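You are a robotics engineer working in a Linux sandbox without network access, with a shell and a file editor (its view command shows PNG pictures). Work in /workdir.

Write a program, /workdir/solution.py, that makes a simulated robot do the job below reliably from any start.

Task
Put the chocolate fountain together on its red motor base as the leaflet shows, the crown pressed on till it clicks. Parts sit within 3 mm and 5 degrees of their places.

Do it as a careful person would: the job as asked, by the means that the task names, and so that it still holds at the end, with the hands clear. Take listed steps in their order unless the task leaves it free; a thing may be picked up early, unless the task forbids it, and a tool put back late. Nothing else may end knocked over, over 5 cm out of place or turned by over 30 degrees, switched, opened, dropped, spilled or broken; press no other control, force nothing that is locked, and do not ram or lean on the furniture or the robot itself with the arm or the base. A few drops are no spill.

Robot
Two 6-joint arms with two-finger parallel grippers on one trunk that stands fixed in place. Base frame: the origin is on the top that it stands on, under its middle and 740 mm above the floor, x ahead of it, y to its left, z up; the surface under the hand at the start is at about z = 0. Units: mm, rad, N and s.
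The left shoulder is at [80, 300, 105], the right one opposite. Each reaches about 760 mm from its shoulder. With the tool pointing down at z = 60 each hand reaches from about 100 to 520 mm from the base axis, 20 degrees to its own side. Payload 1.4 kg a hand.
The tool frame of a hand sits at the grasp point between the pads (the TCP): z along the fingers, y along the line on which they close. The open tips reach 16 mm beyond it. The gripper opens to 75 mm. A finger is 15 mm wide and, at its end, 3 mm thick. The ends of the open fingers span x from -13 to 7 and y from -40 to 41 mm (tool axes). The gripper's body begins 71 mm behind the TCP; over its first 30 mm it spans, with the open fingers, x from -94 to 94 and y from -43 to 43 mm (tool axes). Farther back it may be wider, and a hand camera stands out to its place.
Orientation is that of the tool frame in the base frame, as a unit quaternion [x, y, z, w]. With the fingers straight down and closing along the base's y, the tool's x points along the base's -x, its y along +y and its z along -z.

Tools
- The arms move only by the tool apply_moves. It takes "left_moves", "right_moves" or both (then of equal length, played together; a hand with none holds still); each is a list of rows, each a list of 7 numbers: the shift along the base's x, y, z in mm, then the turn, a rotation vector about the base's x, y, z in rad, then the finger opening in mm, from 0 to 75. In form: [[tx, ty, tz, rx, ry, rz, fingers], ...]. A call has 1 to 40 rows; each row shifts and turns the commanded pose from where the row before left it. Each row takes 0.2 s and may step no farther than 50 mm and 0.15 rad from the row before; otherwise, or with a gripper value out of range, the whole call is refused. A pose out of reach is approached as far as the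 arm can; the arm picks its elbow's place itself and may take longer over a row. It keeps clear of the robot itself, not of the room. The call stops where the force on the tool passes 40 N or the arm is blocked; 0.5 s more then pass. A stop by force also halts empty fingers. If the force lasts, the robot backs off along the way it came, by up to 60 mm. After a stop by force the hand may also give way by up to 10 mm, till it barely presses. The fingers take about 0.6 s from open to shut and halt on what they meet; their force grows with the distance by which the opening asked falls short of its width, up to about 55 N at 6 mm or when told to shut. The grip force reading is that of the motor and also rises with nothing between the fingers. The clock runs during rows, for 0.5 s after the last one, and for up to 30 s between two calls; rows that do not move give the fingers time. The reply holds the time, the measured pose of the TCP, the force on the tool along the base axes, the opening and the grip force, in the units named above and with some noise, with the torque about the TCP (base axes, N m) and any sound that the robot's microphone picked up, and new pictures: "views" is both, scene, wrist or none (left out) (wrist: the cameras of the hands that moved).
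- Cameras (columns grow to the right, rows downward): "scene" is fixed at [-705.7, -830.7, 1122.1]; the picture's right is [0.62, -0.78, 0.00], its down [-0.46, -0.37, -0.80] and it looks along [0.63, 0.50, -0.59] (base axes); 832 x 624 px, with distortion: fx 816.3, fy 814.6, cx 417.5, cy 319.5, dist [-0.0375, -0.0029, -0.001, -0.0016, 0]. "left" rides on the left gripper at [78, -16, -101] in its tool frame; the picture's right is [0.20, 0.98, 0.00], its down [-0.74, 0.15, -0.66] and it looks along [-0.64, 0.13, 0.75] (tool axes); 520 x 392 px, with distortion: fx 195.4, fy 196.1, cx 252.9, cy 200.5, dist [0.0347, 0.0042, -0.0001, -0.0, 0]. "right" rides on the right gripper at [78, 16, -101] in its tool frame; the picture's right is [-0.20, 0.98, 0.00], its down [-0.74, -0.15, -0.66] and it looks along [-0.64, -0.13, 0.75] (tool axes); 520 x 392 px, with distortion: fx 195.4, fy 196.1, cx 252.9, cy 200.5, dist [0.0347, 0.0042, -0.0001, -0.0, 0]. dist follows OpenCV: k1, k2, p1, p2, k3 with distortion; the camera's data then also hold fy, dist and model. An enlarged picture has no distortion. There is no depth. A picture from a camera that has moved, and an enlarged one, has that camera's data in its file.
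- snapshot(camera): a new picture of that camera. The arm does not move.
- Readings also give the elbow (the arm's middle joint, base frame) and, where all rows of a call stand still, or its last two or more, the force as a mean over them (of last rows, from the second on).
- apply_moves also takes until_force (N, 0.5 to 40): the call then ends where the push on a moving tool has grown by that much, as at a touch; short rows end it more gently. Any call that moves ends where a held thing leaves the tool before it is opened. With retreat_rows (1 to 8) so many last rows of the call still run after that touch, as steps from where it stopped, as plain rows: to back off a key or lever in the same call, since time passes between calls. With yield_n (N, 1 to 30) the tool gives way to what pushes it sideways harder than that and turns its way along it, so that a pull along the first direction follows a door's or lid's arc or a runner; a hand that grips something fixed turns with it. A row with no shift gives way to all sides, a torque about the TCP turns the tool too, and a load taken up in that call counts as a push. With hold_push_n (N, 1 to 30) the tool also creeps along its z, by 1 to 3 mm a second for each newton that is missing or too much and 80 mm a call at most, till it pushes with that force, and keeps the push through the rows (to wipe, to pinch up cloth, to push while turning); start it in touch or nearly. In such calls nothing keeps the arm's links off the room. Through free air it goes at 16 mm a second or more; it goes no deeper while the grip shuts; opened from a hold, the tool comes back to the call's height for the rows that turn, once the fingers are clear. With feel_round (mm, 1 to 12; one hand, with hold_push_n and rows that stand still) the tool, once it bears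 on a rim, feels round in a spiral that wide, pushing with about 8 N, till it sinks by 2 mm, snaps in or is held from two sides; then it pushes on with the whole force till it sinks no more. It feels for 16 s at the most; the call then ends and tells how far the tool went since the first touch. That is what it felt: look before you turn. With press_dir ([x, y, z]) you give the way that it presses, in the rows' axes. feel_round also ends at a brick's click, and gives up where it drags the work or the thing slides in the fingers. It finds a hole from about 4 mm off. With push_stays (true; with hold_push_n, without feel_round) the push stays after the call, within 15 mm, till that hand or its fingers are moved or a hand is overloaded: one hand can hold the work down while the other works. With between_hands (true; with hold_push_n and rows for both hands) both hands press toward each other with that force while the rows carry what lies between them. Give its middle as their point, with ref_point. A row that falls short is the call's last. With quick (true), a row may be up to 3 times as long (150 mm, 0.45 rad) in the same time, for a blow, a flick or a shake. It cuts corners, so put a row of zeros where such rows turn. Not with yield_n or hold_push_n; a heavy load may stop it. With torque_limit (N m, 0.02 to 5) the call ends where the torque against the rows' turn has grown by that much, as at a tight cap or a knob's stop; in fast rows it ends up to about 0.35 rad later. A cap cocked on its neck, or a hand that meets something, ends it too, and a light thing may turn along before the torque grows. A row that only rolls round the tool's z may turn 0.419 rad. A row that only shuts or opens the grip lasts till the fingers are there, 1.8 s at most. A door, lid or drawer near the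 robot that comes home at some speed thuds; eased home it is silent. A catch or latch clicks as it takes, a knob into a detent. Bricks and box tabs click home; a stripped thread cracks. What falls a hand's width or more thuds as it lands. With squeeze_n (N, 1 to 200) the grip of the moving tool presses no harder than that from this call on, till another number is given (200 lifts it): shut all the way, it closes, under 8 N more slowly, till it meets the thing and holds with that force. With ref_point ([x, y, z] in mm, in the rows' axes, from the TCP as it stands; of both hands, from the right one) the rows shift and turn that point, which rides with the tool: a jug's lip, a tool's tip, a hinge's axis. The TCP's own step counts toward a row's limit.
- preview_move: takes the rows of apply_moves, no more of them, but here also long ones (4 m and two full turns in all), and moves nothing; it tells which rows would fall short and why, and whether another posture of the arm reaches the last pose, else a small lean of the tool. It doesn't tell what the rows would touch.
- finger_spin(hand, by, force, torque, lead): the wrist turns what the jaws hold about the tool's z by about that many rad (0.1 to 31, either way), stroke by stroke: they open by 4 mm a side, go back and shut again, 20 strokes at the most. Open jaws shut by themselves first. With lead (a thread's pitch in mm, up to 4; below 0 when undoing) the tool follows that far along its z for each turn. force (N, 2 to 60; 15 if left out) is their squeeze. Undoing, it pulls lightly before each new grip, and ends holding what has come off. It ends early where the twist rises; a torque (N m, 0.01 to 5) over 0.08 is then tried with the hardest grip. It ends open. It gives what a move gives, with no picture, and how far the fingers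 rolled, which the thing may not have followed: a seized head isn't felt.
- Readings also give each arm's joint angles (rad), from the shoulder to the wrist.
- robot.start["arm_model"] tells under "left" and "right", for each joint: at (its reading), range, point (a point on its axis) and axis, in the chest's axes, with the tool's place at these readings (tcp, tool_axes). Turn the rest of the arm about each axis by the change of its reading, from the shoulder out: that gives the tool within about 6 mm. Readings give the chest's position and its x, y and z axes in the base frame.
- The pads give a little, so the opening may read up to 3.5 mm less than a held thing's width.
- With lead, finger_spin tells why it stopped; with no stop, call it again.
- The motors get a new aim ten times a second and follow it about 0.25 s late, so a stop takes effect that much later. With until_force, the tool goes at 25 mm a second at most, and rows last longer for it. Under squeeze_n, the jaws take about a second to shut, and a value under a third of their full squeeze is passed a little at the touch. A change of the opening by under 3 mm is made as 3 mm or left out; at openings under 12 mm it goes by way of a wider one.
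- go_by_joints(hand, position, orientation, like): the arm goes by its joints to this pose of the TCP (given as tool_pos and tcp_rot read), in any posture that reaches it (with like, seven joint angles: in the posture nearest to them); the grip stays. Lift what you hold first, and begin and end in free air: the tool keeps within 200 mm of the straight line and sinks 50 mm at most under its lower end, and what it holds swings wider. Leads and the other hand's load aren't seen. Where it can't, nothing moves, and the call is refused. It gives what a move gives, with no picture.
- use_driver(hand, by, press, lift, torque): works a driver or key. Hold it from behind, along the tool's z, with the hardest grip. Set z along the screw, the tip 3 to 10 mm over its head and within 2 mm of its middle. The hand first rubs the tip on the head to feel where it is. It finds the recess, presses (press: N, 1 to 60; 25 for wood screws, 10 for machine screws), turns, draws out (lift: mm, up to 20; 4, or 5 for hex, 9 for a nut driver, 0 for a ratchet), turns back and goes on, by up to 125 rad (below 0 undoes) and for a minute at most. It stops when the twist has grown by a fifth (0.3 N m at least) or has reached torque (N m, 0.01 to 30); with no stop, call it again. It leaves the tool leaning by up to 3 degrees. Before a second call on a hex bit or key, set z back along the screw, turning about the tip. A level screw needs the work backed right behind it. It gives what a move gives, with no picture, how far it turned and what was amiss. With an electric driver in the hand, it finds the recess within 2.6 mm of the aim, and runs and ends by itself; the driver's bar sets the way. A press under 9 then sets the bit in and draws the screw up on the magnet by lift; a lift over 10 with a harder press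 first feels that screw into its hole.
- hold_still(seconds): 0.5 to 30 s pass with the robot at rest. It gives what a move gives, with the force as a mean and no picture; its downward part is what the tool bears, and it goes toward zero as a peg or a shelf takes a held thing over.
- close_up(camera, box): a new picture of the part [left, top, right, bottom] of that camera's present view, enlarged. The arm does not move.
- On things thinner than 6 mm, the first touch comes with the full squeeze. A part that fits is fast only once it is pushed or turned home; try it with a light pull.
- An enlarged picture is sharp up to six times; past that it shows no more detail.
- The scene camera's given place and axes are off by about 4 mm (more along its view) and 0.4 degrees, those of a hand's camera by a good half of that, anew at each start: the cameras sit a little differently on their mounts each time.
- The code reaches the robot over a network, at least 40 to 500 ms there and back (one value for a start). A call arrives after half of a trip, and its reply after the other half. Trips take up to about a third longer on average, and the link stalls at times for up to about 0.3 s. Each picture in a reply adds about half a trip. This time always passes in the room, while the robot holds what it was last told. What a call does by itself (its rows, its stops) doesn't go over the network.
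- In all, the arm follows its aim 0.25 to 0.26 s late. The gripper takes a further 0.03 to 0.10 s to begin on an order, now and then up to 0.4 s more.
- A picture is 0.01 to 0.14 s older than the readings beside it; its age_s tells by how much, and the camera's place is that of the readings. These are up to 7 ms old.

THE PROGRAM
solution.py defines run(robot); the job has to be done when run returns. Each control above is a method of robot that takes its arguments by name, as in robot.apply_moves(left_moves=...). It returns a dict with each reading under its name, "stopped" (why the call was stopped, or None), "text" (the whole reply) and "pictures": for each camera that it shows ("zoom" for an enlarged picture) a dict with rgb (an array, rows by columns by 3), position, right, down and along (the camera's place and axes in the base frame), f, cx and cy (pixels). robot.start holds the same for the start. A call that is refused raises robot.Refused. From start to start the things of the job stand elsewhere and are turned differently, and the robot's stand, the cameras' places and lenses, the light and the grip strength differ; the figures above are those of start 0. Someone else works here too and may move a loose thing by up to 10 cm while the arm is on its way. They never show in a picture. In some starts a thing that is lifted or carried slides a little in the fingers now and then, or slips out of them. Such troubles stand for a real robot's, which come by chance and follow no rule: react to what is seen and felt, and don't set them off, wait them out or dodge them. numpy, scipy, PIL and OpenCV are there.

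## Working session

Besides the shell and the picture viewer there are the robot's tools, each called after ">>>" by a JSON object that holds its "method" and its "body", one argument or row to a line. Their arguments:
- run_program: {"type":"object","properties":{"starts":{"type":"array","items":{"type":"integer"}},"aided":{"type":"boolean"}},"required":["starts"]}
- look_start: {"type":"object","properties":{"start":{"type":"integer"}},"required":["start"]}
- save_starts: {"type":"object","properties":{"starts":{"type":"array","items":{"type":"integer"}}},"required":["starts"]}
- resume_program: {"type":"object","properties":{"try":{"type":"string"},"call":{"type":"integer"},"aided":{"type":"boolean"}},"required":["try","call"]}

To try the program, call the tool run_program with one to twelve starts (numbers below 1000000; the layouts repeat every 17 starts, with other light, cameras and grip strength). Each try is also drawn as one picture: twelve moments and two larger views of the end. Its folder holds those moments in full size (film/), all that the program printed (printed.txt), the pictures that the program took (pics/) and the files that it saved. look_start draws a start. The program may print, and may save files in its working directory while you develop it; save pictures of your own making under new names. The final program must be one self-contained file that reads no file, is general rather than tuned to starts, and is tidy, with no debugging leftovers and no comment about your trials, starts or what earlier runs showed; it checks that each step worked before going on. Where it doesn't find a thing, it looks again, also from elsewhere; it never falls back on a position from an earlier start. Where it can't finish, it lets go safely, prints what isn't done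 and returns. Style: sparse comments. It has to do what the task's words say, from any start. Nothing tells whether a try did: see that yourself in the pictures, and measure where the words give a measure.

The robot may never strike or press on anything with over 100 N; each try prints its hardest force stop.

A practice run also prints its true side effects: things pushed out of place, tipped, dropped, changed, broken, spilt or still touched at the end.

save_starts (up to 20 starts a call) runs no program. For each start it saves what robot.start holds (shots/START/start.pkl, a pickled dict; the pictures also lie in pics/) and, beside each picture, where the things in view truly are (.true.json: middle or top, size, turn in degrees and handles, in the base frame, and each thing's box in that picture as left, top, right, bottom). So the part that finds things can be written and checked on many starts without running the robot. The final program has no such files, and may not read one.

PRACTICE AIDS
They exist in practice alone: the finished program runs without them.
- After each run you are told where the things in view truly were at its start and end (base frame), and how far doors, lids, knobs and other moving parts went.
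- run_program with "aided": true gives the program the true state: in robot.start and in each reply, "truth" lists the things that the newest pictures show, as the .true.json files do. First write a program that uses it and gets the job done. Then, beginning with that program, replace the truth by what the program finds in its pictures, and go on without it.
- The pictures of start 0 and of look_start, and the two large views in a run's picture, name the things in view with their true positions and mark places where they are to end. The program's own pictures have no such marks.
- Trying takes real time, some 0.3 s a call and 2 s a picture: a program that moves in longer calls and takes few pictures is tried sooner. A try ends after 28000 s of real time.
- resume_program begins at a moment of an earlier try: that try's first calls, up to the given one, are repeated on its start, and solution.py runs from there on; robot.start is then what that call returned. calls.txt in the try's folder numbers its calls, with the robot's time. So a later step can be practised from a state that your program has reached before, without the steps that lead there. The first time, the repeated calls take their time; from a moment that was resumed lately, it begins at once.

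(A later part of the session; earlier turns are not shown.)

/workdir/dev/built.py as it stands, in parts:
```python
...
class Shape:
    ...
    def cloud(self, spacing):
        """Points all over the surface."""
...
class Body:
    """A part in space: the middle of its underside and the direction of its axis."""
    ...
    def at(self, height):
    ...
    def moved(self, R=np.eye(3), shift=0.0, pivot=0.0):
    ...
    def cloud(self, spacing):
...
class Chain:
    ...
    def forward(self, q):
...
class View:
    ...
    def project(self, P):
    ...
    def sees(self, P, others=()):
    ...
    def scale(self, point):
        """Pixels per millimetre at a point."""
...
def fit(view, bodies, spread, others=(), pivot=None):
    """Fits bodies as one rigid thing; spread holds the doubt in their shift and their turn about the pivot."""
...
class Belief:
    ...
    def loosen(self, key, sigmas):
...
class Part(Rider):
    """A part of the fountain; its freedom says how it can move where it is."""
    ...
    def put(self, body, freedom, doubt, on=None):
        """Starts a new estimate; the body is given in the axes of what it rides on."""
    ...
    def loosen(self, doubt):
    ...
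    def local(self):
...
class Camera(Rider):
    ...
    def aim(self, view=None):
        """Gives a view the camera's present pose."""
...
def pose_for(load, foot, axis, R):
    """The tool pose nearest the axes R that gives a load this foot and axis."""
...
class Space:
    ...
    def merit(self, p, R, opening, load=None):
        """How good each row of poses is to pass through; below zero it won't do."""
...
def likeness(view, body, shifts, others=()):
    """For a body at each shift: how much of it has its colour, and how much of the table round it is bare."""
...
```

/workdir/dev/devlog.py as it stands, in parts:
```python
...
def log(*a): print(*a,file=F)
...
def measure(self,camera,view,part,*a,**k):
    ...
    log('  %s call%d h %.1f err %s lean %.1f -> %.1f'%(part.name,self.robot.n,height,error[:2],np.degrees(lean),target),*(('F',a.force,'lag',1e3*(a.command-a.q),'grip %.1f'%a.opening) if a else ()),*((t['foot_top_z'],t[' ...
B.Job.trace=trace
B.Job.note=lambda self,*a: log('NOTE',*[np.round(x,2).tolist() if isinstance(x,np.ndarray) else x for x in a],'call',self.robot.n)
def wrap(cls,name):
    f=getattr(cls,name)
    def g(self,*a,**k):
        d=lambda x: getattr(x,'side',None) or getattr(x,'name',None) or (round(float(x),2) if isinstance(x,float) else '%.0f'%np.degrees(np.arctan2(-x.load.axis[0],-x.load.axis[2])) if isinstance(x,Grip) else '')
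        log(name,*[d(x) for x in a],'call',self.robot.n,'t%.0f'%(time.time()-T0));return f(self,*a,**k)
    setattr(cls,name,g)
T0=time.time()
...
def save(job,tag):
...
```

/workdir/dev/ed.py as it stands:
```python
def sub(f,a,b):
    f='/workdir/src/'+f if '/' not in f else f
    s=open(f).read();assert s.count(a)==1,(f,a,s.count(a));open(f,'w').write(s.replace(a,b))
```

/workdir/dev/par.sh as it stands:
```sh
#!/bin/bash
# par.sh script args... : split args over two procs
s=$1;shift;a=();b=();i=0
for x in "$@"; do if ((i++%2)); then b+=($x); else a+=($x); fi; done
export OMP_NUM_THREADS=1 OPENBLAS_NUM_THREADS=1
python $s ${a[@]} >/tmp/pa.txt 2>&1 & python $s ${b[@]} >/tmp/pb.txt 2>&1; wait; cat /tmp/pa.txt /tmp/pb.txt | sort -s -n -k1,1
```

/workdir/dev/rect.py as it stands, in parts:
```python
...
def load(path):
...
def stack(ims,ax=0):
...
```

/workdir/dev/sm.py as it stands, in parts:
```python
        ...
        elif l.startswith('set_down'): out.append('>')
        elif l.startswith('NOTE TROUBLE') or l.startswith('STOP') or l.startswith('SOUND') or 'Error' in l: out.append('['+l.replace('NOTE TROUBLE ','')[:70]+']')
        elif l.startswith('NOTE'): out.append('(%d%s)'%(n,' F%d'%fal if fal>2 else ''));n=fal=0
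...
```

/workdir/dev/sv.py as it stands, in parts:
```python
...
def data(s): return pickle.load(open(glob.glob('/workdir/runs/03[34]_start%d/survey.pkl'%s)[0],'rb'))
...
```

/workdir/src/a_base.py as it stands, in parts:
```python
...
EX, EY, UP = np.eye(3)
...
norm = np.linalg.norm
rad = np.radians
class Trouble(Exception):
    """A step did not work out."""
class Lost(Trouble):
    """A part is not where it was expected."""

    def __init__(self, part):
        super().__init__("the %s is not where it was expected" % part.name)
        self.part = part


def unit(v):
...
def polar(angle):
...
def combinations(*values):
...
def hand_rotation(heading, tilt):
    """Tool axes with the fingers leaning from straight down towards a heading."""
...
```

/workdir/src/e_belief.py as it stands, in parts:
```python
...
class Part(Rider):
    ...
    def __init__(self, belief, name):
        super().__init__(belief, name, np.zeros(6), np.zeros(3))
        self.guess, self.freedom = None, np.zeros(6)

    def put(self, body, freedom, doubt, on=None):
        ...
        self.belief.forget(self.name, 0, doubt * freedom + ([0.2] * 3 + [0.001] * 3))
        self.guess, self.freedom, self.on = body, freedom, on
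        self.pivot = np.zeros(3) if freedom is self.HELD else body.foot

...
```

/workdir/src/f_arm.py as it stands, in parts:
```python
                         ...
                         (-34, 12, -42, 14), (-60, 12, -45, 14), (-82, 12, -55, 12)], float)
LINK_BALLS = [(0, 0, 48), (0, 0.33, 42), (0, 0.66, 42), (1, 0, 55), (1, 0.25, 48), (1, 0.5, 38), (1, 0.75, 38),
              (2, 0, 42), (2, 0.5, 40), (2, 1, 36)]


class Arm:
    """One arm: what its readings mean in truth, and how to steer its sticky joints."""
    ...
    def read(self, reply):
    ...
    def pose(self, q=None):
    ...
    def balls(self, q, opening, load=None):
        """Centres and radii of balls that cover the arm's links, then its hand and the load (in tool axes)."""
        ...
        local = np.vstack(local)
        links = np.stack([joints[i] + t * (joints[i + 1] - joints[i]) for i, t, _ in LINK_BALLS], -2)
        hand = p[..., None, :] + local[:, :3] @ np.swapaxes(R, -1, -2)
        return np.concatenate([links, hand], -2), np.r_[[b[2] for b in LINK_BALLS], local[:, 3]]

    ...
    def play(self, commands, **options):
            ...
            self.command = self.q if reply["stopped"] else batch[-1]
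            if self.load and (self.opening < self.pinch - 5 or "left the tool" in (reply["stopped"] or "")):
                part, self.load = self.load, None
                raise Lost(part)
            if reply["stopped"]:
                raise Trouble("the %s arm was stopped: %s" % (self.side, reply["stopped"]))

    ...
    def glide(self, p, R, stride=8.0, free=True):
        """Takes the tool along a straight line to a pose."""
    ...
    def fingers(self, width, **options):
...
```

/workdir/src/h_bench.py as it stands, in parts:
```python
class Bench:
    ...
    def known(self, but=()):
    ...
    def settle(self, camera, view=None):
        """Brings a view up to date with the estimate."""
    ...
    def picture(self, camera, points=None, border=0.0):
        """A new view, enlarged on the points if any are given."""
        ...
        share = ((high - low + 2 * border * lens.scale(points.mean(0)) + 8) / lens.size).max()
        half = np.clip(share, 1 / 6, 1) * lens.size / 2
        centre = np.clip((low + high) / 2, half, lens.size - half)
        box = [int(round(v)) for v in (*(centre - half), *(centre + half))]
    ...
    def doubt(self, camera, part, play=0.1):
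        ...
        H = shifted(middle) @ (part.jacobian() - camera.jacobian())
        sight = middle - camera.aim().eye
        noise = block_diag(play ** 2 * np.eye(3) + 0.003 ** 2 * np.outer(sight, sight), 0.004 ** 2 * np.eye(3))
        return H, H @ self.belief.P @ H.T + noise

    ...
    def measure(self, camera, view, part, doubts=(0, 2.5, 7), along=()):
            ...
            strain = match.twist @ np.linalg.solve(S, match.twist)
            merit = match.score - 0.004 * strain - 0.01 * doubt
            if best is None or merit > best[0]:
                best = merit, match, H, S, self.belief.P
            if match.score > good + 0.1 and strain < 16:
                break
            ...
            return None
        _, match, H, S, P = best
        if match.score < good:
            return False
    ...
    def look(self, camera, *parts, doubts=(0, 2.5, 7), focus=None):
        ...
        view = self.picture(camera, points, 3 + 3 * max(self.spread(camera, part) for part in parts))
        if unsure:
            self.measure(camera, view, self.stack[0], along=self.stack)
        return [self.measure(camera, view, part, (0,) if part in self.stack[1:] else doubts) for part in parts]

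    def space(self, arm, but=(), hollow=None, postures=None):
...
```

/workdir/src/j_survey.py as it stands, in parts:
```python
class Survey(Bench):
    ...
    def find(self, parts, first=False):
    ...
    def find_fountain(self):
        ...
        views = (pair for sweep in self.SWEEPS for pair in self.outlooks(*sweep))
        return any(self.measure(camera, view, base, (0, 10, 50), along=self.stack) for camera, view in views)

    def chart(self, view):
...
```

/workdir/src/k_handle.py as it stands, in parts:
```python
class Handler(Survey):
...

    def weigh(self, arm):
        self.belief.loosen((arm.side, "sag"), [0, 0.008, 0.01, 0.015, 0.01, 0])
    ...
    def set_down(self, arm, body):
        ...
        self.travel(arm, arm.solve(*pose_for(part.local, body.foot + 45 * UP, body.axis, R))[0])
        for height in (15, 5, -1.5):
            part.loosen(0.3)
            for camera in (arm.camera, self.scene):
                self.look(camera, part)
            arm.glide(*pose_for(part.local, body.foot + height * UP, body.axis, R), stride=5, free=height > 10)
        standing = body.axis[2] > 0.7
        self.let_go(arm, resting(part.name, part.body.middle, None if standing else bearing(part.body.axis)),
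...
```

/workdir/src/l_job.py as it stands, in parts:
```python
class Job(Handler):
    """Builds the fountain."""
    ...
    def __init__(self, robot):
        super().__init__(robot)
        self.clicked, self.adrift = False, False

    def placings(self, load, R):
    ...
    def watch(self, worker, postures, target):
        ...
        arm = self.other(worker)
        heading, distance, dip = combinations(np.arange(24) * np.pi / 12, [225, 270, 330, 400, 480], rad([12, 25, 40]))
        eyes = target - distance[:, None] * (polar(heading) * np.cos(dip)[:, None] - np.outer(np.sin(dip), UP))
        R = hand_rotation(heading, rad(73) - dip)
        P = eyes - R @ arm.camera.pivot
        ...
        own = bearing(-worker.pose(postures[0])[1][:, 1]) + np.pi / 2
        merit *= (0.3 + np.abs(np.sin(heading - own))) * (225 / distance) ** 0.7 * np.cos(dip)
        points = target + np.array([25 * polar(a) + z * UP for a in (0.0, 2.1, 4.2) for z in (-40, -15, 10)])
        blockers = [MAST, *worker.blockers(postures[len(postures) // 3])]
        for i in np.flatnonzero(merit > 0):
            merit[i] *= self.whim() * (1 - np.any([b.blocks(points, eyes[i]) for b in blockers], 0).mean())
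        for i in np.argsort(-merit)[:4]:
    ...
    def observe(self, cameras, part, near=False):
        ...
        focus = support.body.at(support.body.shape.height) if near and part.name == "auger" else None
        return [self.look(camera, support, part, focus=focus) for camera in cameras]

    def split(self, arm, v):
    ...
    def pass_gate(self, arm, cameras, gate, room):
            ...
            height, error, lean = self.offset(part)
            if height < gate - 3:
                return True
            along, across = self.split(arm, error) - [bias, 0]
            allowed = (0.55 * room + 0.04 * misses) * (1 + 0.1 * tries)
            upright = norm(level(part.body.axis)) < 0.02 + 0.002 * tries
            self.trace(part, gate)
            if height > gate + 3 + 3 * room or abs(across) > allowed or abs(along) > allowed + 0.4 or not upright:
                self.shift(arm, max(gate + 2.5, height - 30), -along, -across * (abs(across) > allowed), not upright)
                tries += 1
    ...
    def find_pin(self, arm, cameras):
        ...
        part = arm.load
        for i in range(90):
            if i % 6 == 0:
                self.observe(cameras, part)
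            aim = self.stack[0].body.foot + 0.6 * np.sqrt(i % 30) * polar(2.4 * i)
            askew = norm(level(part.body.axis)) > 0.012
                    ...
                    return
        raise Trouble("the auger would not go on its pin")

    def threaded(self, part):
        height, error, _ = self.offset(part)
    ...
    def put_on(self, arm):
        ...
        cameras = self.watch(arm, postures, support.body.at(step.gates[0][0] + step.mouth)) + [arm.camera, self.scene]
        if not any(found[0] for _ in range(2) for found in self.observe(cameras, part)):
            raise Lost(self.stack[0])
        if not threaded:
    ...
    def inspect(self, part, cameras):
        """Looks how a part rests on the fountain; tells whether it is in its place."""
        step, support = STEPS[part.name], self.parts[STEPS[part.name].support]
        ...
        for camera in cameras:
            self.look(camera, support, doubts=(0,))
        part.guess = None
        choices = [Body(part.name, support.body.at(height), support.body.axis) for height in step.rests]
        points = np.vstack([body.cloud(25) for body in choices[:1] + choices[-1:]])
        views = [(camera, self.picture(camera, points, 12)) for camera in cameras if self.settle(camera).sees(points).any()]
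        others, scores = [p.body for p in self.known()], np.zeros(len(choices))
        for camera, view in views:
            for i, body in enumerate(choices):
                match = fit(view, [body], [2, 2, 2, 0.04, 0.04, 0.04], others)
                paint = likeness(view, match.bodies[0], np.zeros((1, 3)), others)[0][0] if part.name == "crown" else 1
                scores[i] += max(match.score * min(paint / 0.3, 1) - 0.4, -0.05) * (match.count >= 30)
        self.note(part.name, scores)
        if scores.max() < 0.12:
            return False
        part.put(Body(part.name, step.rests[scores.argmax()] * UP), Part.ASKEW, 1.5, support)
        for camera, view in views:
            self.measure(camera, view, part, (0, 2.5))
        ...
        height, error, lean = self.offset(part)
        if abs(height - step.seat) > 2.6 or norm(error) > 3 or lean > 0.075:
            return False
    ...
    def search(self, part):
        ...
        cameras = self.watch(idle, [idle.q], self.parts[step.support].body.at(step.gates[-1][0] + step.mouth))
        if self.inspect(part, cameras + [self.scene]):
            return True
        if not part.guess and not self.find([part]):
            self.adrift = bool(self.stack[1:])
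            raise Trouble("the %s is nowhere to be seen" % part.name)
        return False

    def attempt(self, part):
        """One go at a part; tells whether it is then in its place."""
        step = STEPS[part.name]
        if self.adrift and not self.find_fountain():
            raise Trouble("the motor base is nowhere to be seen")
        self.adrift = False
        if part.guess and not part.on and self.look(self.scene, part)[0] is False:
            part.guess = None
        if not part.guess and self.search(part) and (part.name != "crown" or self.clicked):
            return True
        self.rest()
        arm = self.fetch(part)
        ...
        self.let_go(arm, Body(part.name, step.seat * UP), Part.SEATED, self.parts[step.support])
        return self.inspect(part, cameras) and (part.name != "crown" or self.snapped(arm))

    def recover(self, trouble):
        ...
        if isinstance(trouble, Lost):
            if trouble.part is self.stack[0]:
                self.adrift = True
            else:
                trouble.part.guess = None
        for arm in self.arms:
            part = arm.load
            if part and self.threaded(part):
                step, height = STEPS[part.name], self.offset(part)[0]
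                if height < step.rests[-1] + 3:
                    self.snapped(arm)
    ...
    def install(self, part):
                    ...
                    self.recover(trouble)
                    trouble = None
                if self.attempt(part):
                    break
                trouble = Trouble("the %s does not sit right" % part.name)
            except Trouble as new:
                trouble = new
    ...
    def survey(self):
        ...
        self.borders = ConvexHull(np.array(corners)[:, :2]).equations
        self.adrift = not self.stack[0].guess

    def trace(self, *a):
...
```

```bash
cd /workdir/dev && cp cfg_std.json cfg.json && python - <<'EOF'
from ed import sub
# forearm corner
sub('f_arm.py','''LINK_BALLS = [(0, 0, 48), (0, 0.33, 42), (0, 0.66, 42), (1, 0, 55), (1, 0.25, 48), (1, 0.5, 38), (1, 0.75, 38),
              (2, 0, 42), (2, 0.5, 40), (2, 1, 36)]
''','''# Link, share of its length, offset from its line, radius.
LINK_BALLS = [(0, 0, 0, 48), (0, 0.33, 0, 42), (0, 0.66, 0, 42), (1, 0, 0, 48), (1, 0.07, 55, 42), (1, 0.28, 44, 38),
              (1, 0.5, 31, 36), (1, 0.75, 15, 38), (2, 0, 0, 42), (2, 0.5, 0, 40), (2, 1, 0, 36)]
''')
sub('f_arm.py','''        links = np.stack([joints[i] + t * (joints[i + 1] - joints[i]) for i, t, _ in LINK_BALLS], -2)
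''','''        normal = unit(np.cross(joints[2] - joints[1], polar(q[..., 0] + np.pi / 2)))
        links = np.stack([joints[i] + t * (joints[i + 1] - joints[i]) + off * normal for i, t, off, _ in LINK_BALLS], -2)
''')
sub('f_arm.py','[b[2] for b in LINK_BALLS]','[b[3] for b in LINK_BALLS]')
sub('f_arm.py','''            if self.load and (self.opening < self.pinch - 5 or "left the tool" in (reply["stopped"] or "")):
                part, self.load = self.load, None
                raise Lost(part)
''','''            if self.load and abs(self.opening - self.pinch) > 3.5:
                self.pinch = self.opening
                raise Trouble("the %s slipped in the fingers" % self.load.name)
''')
# vision
sub('h_bench.py','''        half = np.clip(share, 1 / 6, 1) * lens.size / 2
''','''        half = np.clip(max(share, lens.scale(points.mean(0)) / 5.5), 1 / 6, 1) * lens.size / 2
''')
sub('h_bench.py','''        sight = middle - camera.aim().eye
        noise = block_diag(play ** 2 * np.eye(3) + 0.003 ** 2 * np.outer(sight, sight), 0.004 ** 2 * np.eye(3))
''','''        depth = (middle - camera.aim().eye) * (0.012 if part.name == "auger" else 0.003)
        noise = block_diag(play ** 2 * np.eye(3) + np.outer(depth, depth), 0.004 ** 2 * np.eye(3))
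''')
sub('h_bench.py','''            merit = match.score - 0.004 * strain - 0.01 * doubt
            if best is None or merit > best[0]:
                best = merit, match, H, S, self.belief.P
''','''            score = match.score - 0.018 * min(doubt, 7)
            if best is None or score - 0.004 * strain > best[0]:
                best = score - 0.004 * strain, score, match, H, S, self.belief.P
''')
sub('h_bench.py','''        _, match, H, S, P = best
        if match.score < good:''','''        _, score, match, H, S, P = best
        if score < good:''')
sub('h_bench.py','''        if unsure:
            self.measure(camera, view, self.stack[0], along=self.stack)
        return [self.measure(camera, view, part, (0,) if part in self.stack[1:] else doubts) for part in parts]
''','''        whole = unsure and self.measure(camera, view, self.stack[0], along=self.stack)
        found = [self.measure(camera, view, part, (0,) if part in self.stack[1:] else doubts) for part in parts]
        return [True if whole and part in stacked else result for part, result in zip(parts, found)]

    def likeliest(self, part, cameras, choices):
        """The index of the pose of a part that the cameras bear out best, or None, and the views taken."""
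        points = np.vstack([body.cloud(25) for body in choices])
        views = [(camera, self.picture(camera, points, 12)) for camera in cameras if self.settle(camera).sees(points).any()]
        others, scores = [p.body for p in self.known([part])], np.zeros(len(choices))
        for camera, view in views:
            for i, body in enumerate(choices):
                match = fit(view, [body], [2, 2, 2, 0.04, 0.04, 0.04], others)
                paint = likeness(view, match.bodies[0], np.zeros((1, 3)), others)[0][0] if part.name == "crown" else 1
                scores[i] += max(match.score * min(paint / 0.3, 1) - 0.4, -0.05) * (match.count >= 30)
        self.note(part.name, scores)
        return scores.argmax() if scores.max() > 0.12 else None, views
''')
sub('l_job.py','''        choices = [Body(part.name, support.body.at(height), support.body.axis) for height in step.rests]
        points = np.vstack([body.cloud(25) for body in choices[:1] + choices[-1:]])
        views = [(camera, self.picture(camera, points, 12)) for camera in cameras if self.settle(camera).sees(points).any()]
        others, scores = [p.body for p in self.known()], np.zeros(len(choices))
        for camera, view in views:
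            for i, body in enumerate(choices):
                match = fit(view, [body], [2, 2, 2, 0.04, 0.04, 0.04], others)
                paint = likeness(view, match.bodies[0], np.zeros((1, 3)), others)[0][0] if part.name == "crown" else 1
                scores[i] += max(match.score * min(paint / 0.3, 1) - 0.4, -0.05) * (match.count >= 30)
        self.note(part.name, scores)
        if scores.max() < 0.12:
            return False
        part.put(Body(part.name, step.rests[scores.argmax()] * UP), Part.ASKEW, 1.5, support)
''','''        choices = [Body(part.name, support.body.at(height), support.body.axis) for height in step.rests]
        best, views = self.likeliest(part, cameras, choices)
        if best is None:
            return False
        part.put(Body(part.name, step.rests[best] * UP), Part.ASKEW, 1.0 if part.name == "auger" else 1.5, support)
''')
sub('l_job.py','''        if abs(height - step.seat) > 2.6 or norm(error) > 3 or lean > 0.075:''','''        if abs(height - step.seat) > 2.8 or norm(error) > 6 or lean > 0.075:''')
sub('l_job.py','''        return self.inspect(part, cameras) and (part.name != "crown" or self.snapped(arm))
''','''        if self.inspect(part, cameras) and (part.name != "crown" or self.snapped(arm)):
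            return True
        raise Lost(part)
''')
sub('l_job.py','''        """One go at a part; tells whether it is then in its place."""''','''        """One go at a part; it returns only with the part in its place."""''')
sub('l_job.py','''self.clicked):
            return True
        self.rest()''','''self.clicked):
            return
        self.rest()''')
sub('l_job.py','''        if self.inspect(part, cameras) and (part.name != "crown" or self.snapped(arm)):
            return True
        raise Lost(part)
''','''        if not self.inspect(part, cameras) or part.name == "crown" and not self.snapped(arm):
            raise Lost(part)
''')
sub('l_job.py','''                    trouble = None
                if self.attempt(part):
                    break
                trouble = Trouble("the %s does not sit right" % part.name)
''','''                self.attempt(part)
                break
''')
sub('a_base.py','"the %s is not where it was expected" % part.name','"the %s is not where it should be" % part.name')
sub('a_base.py','"""A part is not where it was expected."""','"""A part has to be looked for again."""')
# watch
sub('l_job.py','''        heading, distance, dip = combinations(np.arange(24) * np.pi / 12, [225, 270, 330, 400, 480], rad([12, 25, 40]))
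''','''        heading, distance, dip, skew = combinations(np.arange(24) * np.pi / 12, [190, 225, 270, 330, 400, 480],
                                                    rad([12, 25, 40]), rad([0, -28, 28]))
''')
sub('l_job.py','R = hand_rotation(heading, rad(73) - dip)','R = hand_rotation(heading + skew, rad(73) - dip)')
sub('l_job.py','(225 / distance) ** 0.7 * np.cos(dip)','np.minimum(225 / distance, 0.95) ** 0.7 * np.cos(dip) * np.cos(skew) ** 3')
sub('l_job.py','''        for i in np.flatnonzero(merit > 0):
            merit[i] *=''','''        merit[np.argsort(-merit)[80:]] = 0
        for i in np.flatnonzero(merit > 0):
            merit[i] *=''')
# observe / pin
sub('l_job.py','''        return [self.look(camera, support, part, focus=focus) for camera in cameras]
''','''        there, held = zip(*(self.look(camera, support, part, focus=focus) for camera in cameras))
        self.unseen = 0 if any(held) else self.unseen + (False in held)
        if self.unseen > 2:
            raise Trouble("the %s has shifted in the fingers" % part.name)
        return any(there)
''')
sub('l_job.py','''        self.clicked, self.adrift = False, False
''','''        self.clicked, self.adrift, self.unseen = False, False, 0
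''')
sub('l_job.py','''        if not any(found[0] for _ in range(2) for found in self.observe(cameras, part)):
''','''        self.unseen = 0
        if not any([self.observe(cameras, part) for _ in range(2)]):
''')
sub('l_job.py','''        for i in range(90):
            if i % 6 == 0:''','''        for i in range(30):
            if i % 6 == 0:''')
sub('l_job.py','np.sqrt(i % 30)','np.sqrt(i)')
sub('l_job.py','''                    return
        raise Trouble("the auger would not go on its pin")
''','''                    return
        raise Trouble("the auger would not go on its pin")
''')
sub('l_job.py','''            if height < gate - 3:
                return True
            along, across''','''            if height < gate - 3 and norm(error) > 8:
                raise Trouble("the %s went past the fountain" % part.name)
            if height < gate - 3:
                return True
            along, across''')
sub('l_job.py','''            if height < gate - 3:
                self.observe(cameras, part, True)
                height, error, _ = self.offset(part)
            if height < gate - 3:
                return True
            if step.guided''','''            if height < gate - 3:
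                self.observe(cameras, part, True)
                height, error, _ = self.offset(part)
            if height < gate - 3:
                if norm(error) > 8:
                    continue
                return True
            if step.guided''')
# slides
sub('k_handle.py','''    def weigh(self, arm):''','''    def check_load(self, arm):
        """Finds out whether a hand still has its load, and how far that has slid."""
        part, arm.load = arm.load, None
        for _ in range(2):
            arm.fingers(0, squeeze_n=self.SQUEEZE)
        if arm.opening < 5:
            part.guess = None
            return
        arm.load, arm.pinch = part, arm.opening
        slides, body = np.arange(-6, 84, 6), part.body
        best, views = self.likeliest(part, [arm.camera, self.scene], [body.moved(shift=-s * body.axis) for s in slides])
        if best is not None:
            part.put(part.local.moved(shift=-slides[best] * part.local.axis), Part.HELD, 2.5, arm)
        for camera, view in views:
            self.measure(camera, view, part)

    def weigh(self, arm):''')
sub('k_handle.py','''        for height in (15, 5, -1.5):
            part.loosen(0.3)
            for camera in (arm.camera, self.scene):
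                self.look(camera, part)
            arm.glide(*pose_for(part.local, body.foot + height * UP, body.axis, R), stride=5, free=height > 10)
''','''        for height in (30, 15, 5, -1.5):
            part.loosen(0.3)
            for camera in (arm.camera, self.scene):
                self.look(camera, part)
            p, R = pose_for(part.local, body.foot + height * UP, body.axis, R)
            arm.glide(p, R, stride=5, free=False)
            if arm.pose()[0][2] > p[2] + 6:
                break
''')
sub('l_job.py','''        for arm in self.arms:
            part = arm.load
            if part and''','''        for arm in self.arms:
            if arm.load:
                self.check_load(arm)
            part = arm.load
            if part and''')
sub('/workdir/dev/devlog.py','''"crown'):''' if 0 else '''B.Job.trace=trace''','''B.Job.trace=trace
_play=B.Arm.play
def play(self,*a,**k):
    o=self.opening;l=self.load
    try: _play(self,*a,**k)
    finally:
        if l and abs(self.opening-o)>1.2: log('   OPENING',self.robot.n,o,self.opening)
B.Arm.play=play''')
sub('/workdir/dev/sm.py',"l.startswith('STOP')","l.startswith('STOP') or l.startswith('OPENING')")
EOF
cd ..; python dev/build.py; cat > dev/d8.py <<'EOF'
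from sv import *
ims=[]
for s in (18,24):
    d=data(s);job=Job(type('R',(),dict(start=d['start'])))
    for k in (0,):
        n,q,r=d['shots'][k]
        for a,x in zip(job.arms,q): a.note(*a.chain.forward(x))
        v=job.settle(job.scene,job.scene.read(r['pictures']['scene']));im=v.rgb.copy()
        for a in job.arms:
            C,R=a.balls(a.q,75)
            for c,r_ in zip(C[:len(LINK_BALLS)],R): cv2.circle(im,tuple(v.project(c).astype(int)),int(r_*v.scale(c)),(0,255,0),1)
        ims.append(im[:420,100:700])
Image.fromarray(np.hstack(ims)).save('/workdir/pics/a.png')
EOF
cd dev; python d8.py
```

```text
(no output)
```

View /workdir/pics/a.png

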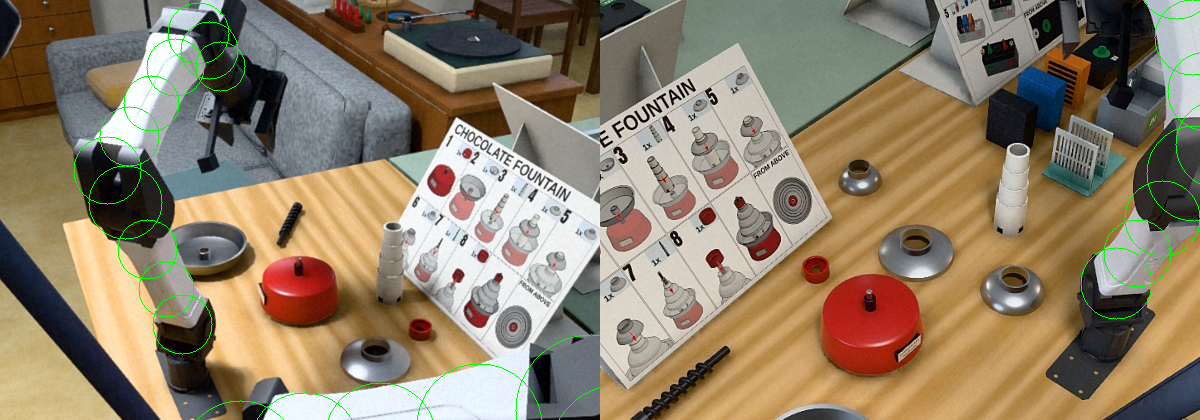

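```bash
cd /workdir/dev && python - <<'EOF'
from ed import sub
sub('l_job.py','''        """Looks how a part rests on the fountain; tells whether it is in its place."""''','''        """Tells whether a part is in its place on the fountain, or None if it is not on it at all."""''')
sub('l_job.py','''            self.look(camera, support, doubts=(0,))
        part.guess = None
''','''            self.look(camera, support, doubts=(0,))
''')
sub('l_job.py','''        if best is None:
            return False
        part.put(Body(part.name, step.rests''','''        if best is None:
            return None
        part.put(Body(part.name, step.rests''')
sub('l_job.py','''        if self.inspect(part, cameras + [self.scene]):
            return True
        if not part.guess and not self.find([part]):
            self.adrift = bool(self.stack[1:])
            raise Trouble("the %s is nowhere to be seen" % part.name)
        return False
''','''        placed = self.inspect(part, cameras + [self.scene])
        if placed is None and not self.find([part]):
            self.stack[0].lost = bool(self.stack[1:])
            raise Trouble("the %s is nowhere to be seen" % part.name)
        return placed
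''')
sub('l_job.py','''        if self.adrift and not self.find_fountain():
            raise Trouble("the motor base is nowhere to be seen")
        self.adrift = False
        if part.guess and not part.on and self.look(self.scene, part)[0] is False:
            part.guess = None
        if not part.guess and self.search(part) and (part.name != "crown" or self.clicked):
            return
''','''        if self.stack[0].lost and not self.find_fountain():
            raise Trouble("the motor base is nowhere to be seen")
        if not part.lost and not part.on and self.look(self.scene, part)[0] is False:
            part.lost = True
        if part.lost and self.search(part) and (part.name != "crown" or self.clicked):
            return
''')
sub('l_job.py','''            if trouble.part is self.stack[0]:
                self.adrift = True
            else:
                trouble.part.guess = None
''','''            trouble.part.lost = True
''')
sub('l_job.py','''                    part.guess = None
                else:''','''                    part.lost = True
                else:''')
sub('l_job.py','''        self.adrift = not self.stack[0].guess
''','')
sub('l_job.py','self.clicked, self.adrift, self.unseen = False, False, 0','self.clicked, self.unseen = False, 0')
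sub('e_belief.py','''        self.guess, self.freedom = None, np.zeros(6)
''','''        self.freedom = np.zeros(6)
        self.drop()

    def drop(self):
        self.guess, self.on, self.lost = None, None, True
''')
sub('e_belief.py','self.guess, self.freedom, self.on = body, freedom, on','self.guess, self.freedom, self.on, self.lost = body, freedom, on, False')
sub('k_handle.py','''            part.guess = None
            return
''','''            part.drop()
            return
''')
sub('j_survey.py','''            part.guess = None
''','''            part.drop()
''')
sub('j_survey.py','''        return any(self.measure(camera, view, base, (0, 10, 50), along=self.stack) for camera, view in views)
''','''        base.lost = not any(self.measure(camera, view, base, (0, 10, 50), along=self.stack) for camera, view in views)
        return not base.lost
''')
EOF
cd ..; python dev/build.py; grep -n "guess = None\|adrift" src/*; dev/par.sh dev/dry.py 21 27 28 31 18 33
```

```text
18 bas:l30(0.9)/270 tow:l42(0.7)/270 lar:l48(0.9)/400 med:l35(0.6)/400 sma:l42(1.0)/400 aug:l-70(0.5)> aug:l80(0.7)/400 cro:l42(0.9)/480 6s
21 bas:l30(0.9)/269 tow:r50(1.0)/225 lar:l48(1.0)/270 med:l48(1.0)/270 sma:r54(0.7)/189 aug:l80(0.5)/225 cro:l42(0.9)/225 3s
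27 bas:l20(0.9)/270 tow:l42(1.0)/225 lar:r54(0.7)/- med:l42(1.0)/224 sma:l42(1.0)/224 aug:l90(0.7)> aug:r80(0.7)/- cro:l42(0.7)/225 6s
28 bas:l20(0.8)/270 tow:r50(1.0)/190 lar:l44(0.7)/270 med:l42(1.0)/224 sma:r35(0.9)> sma:l42(1.0)/270 aug:l90(0.6)> aug:r90(0.7)/189 cro:l42(0.6)/225 7s
31 bas:l20(0.9)/270 tow:l42(0.8)/225 lar:l44(0.9)/270 med:l42(0.9)/225 sma:l42(1.0)/270 aug:l-70(0.7)> aug:r90(0.7)/189 cro:l42(0.9)/225 6s
33 bas:r30(0.9)/270 tow:r42(0.4)/224 lar:r6(0.5)> lar:l48(0.7)/225 med:r42(1.0)/225 sma:r42(0.8)/225 aug:l90(0.6)/224 cro:r42(0.7)/225 7s
```

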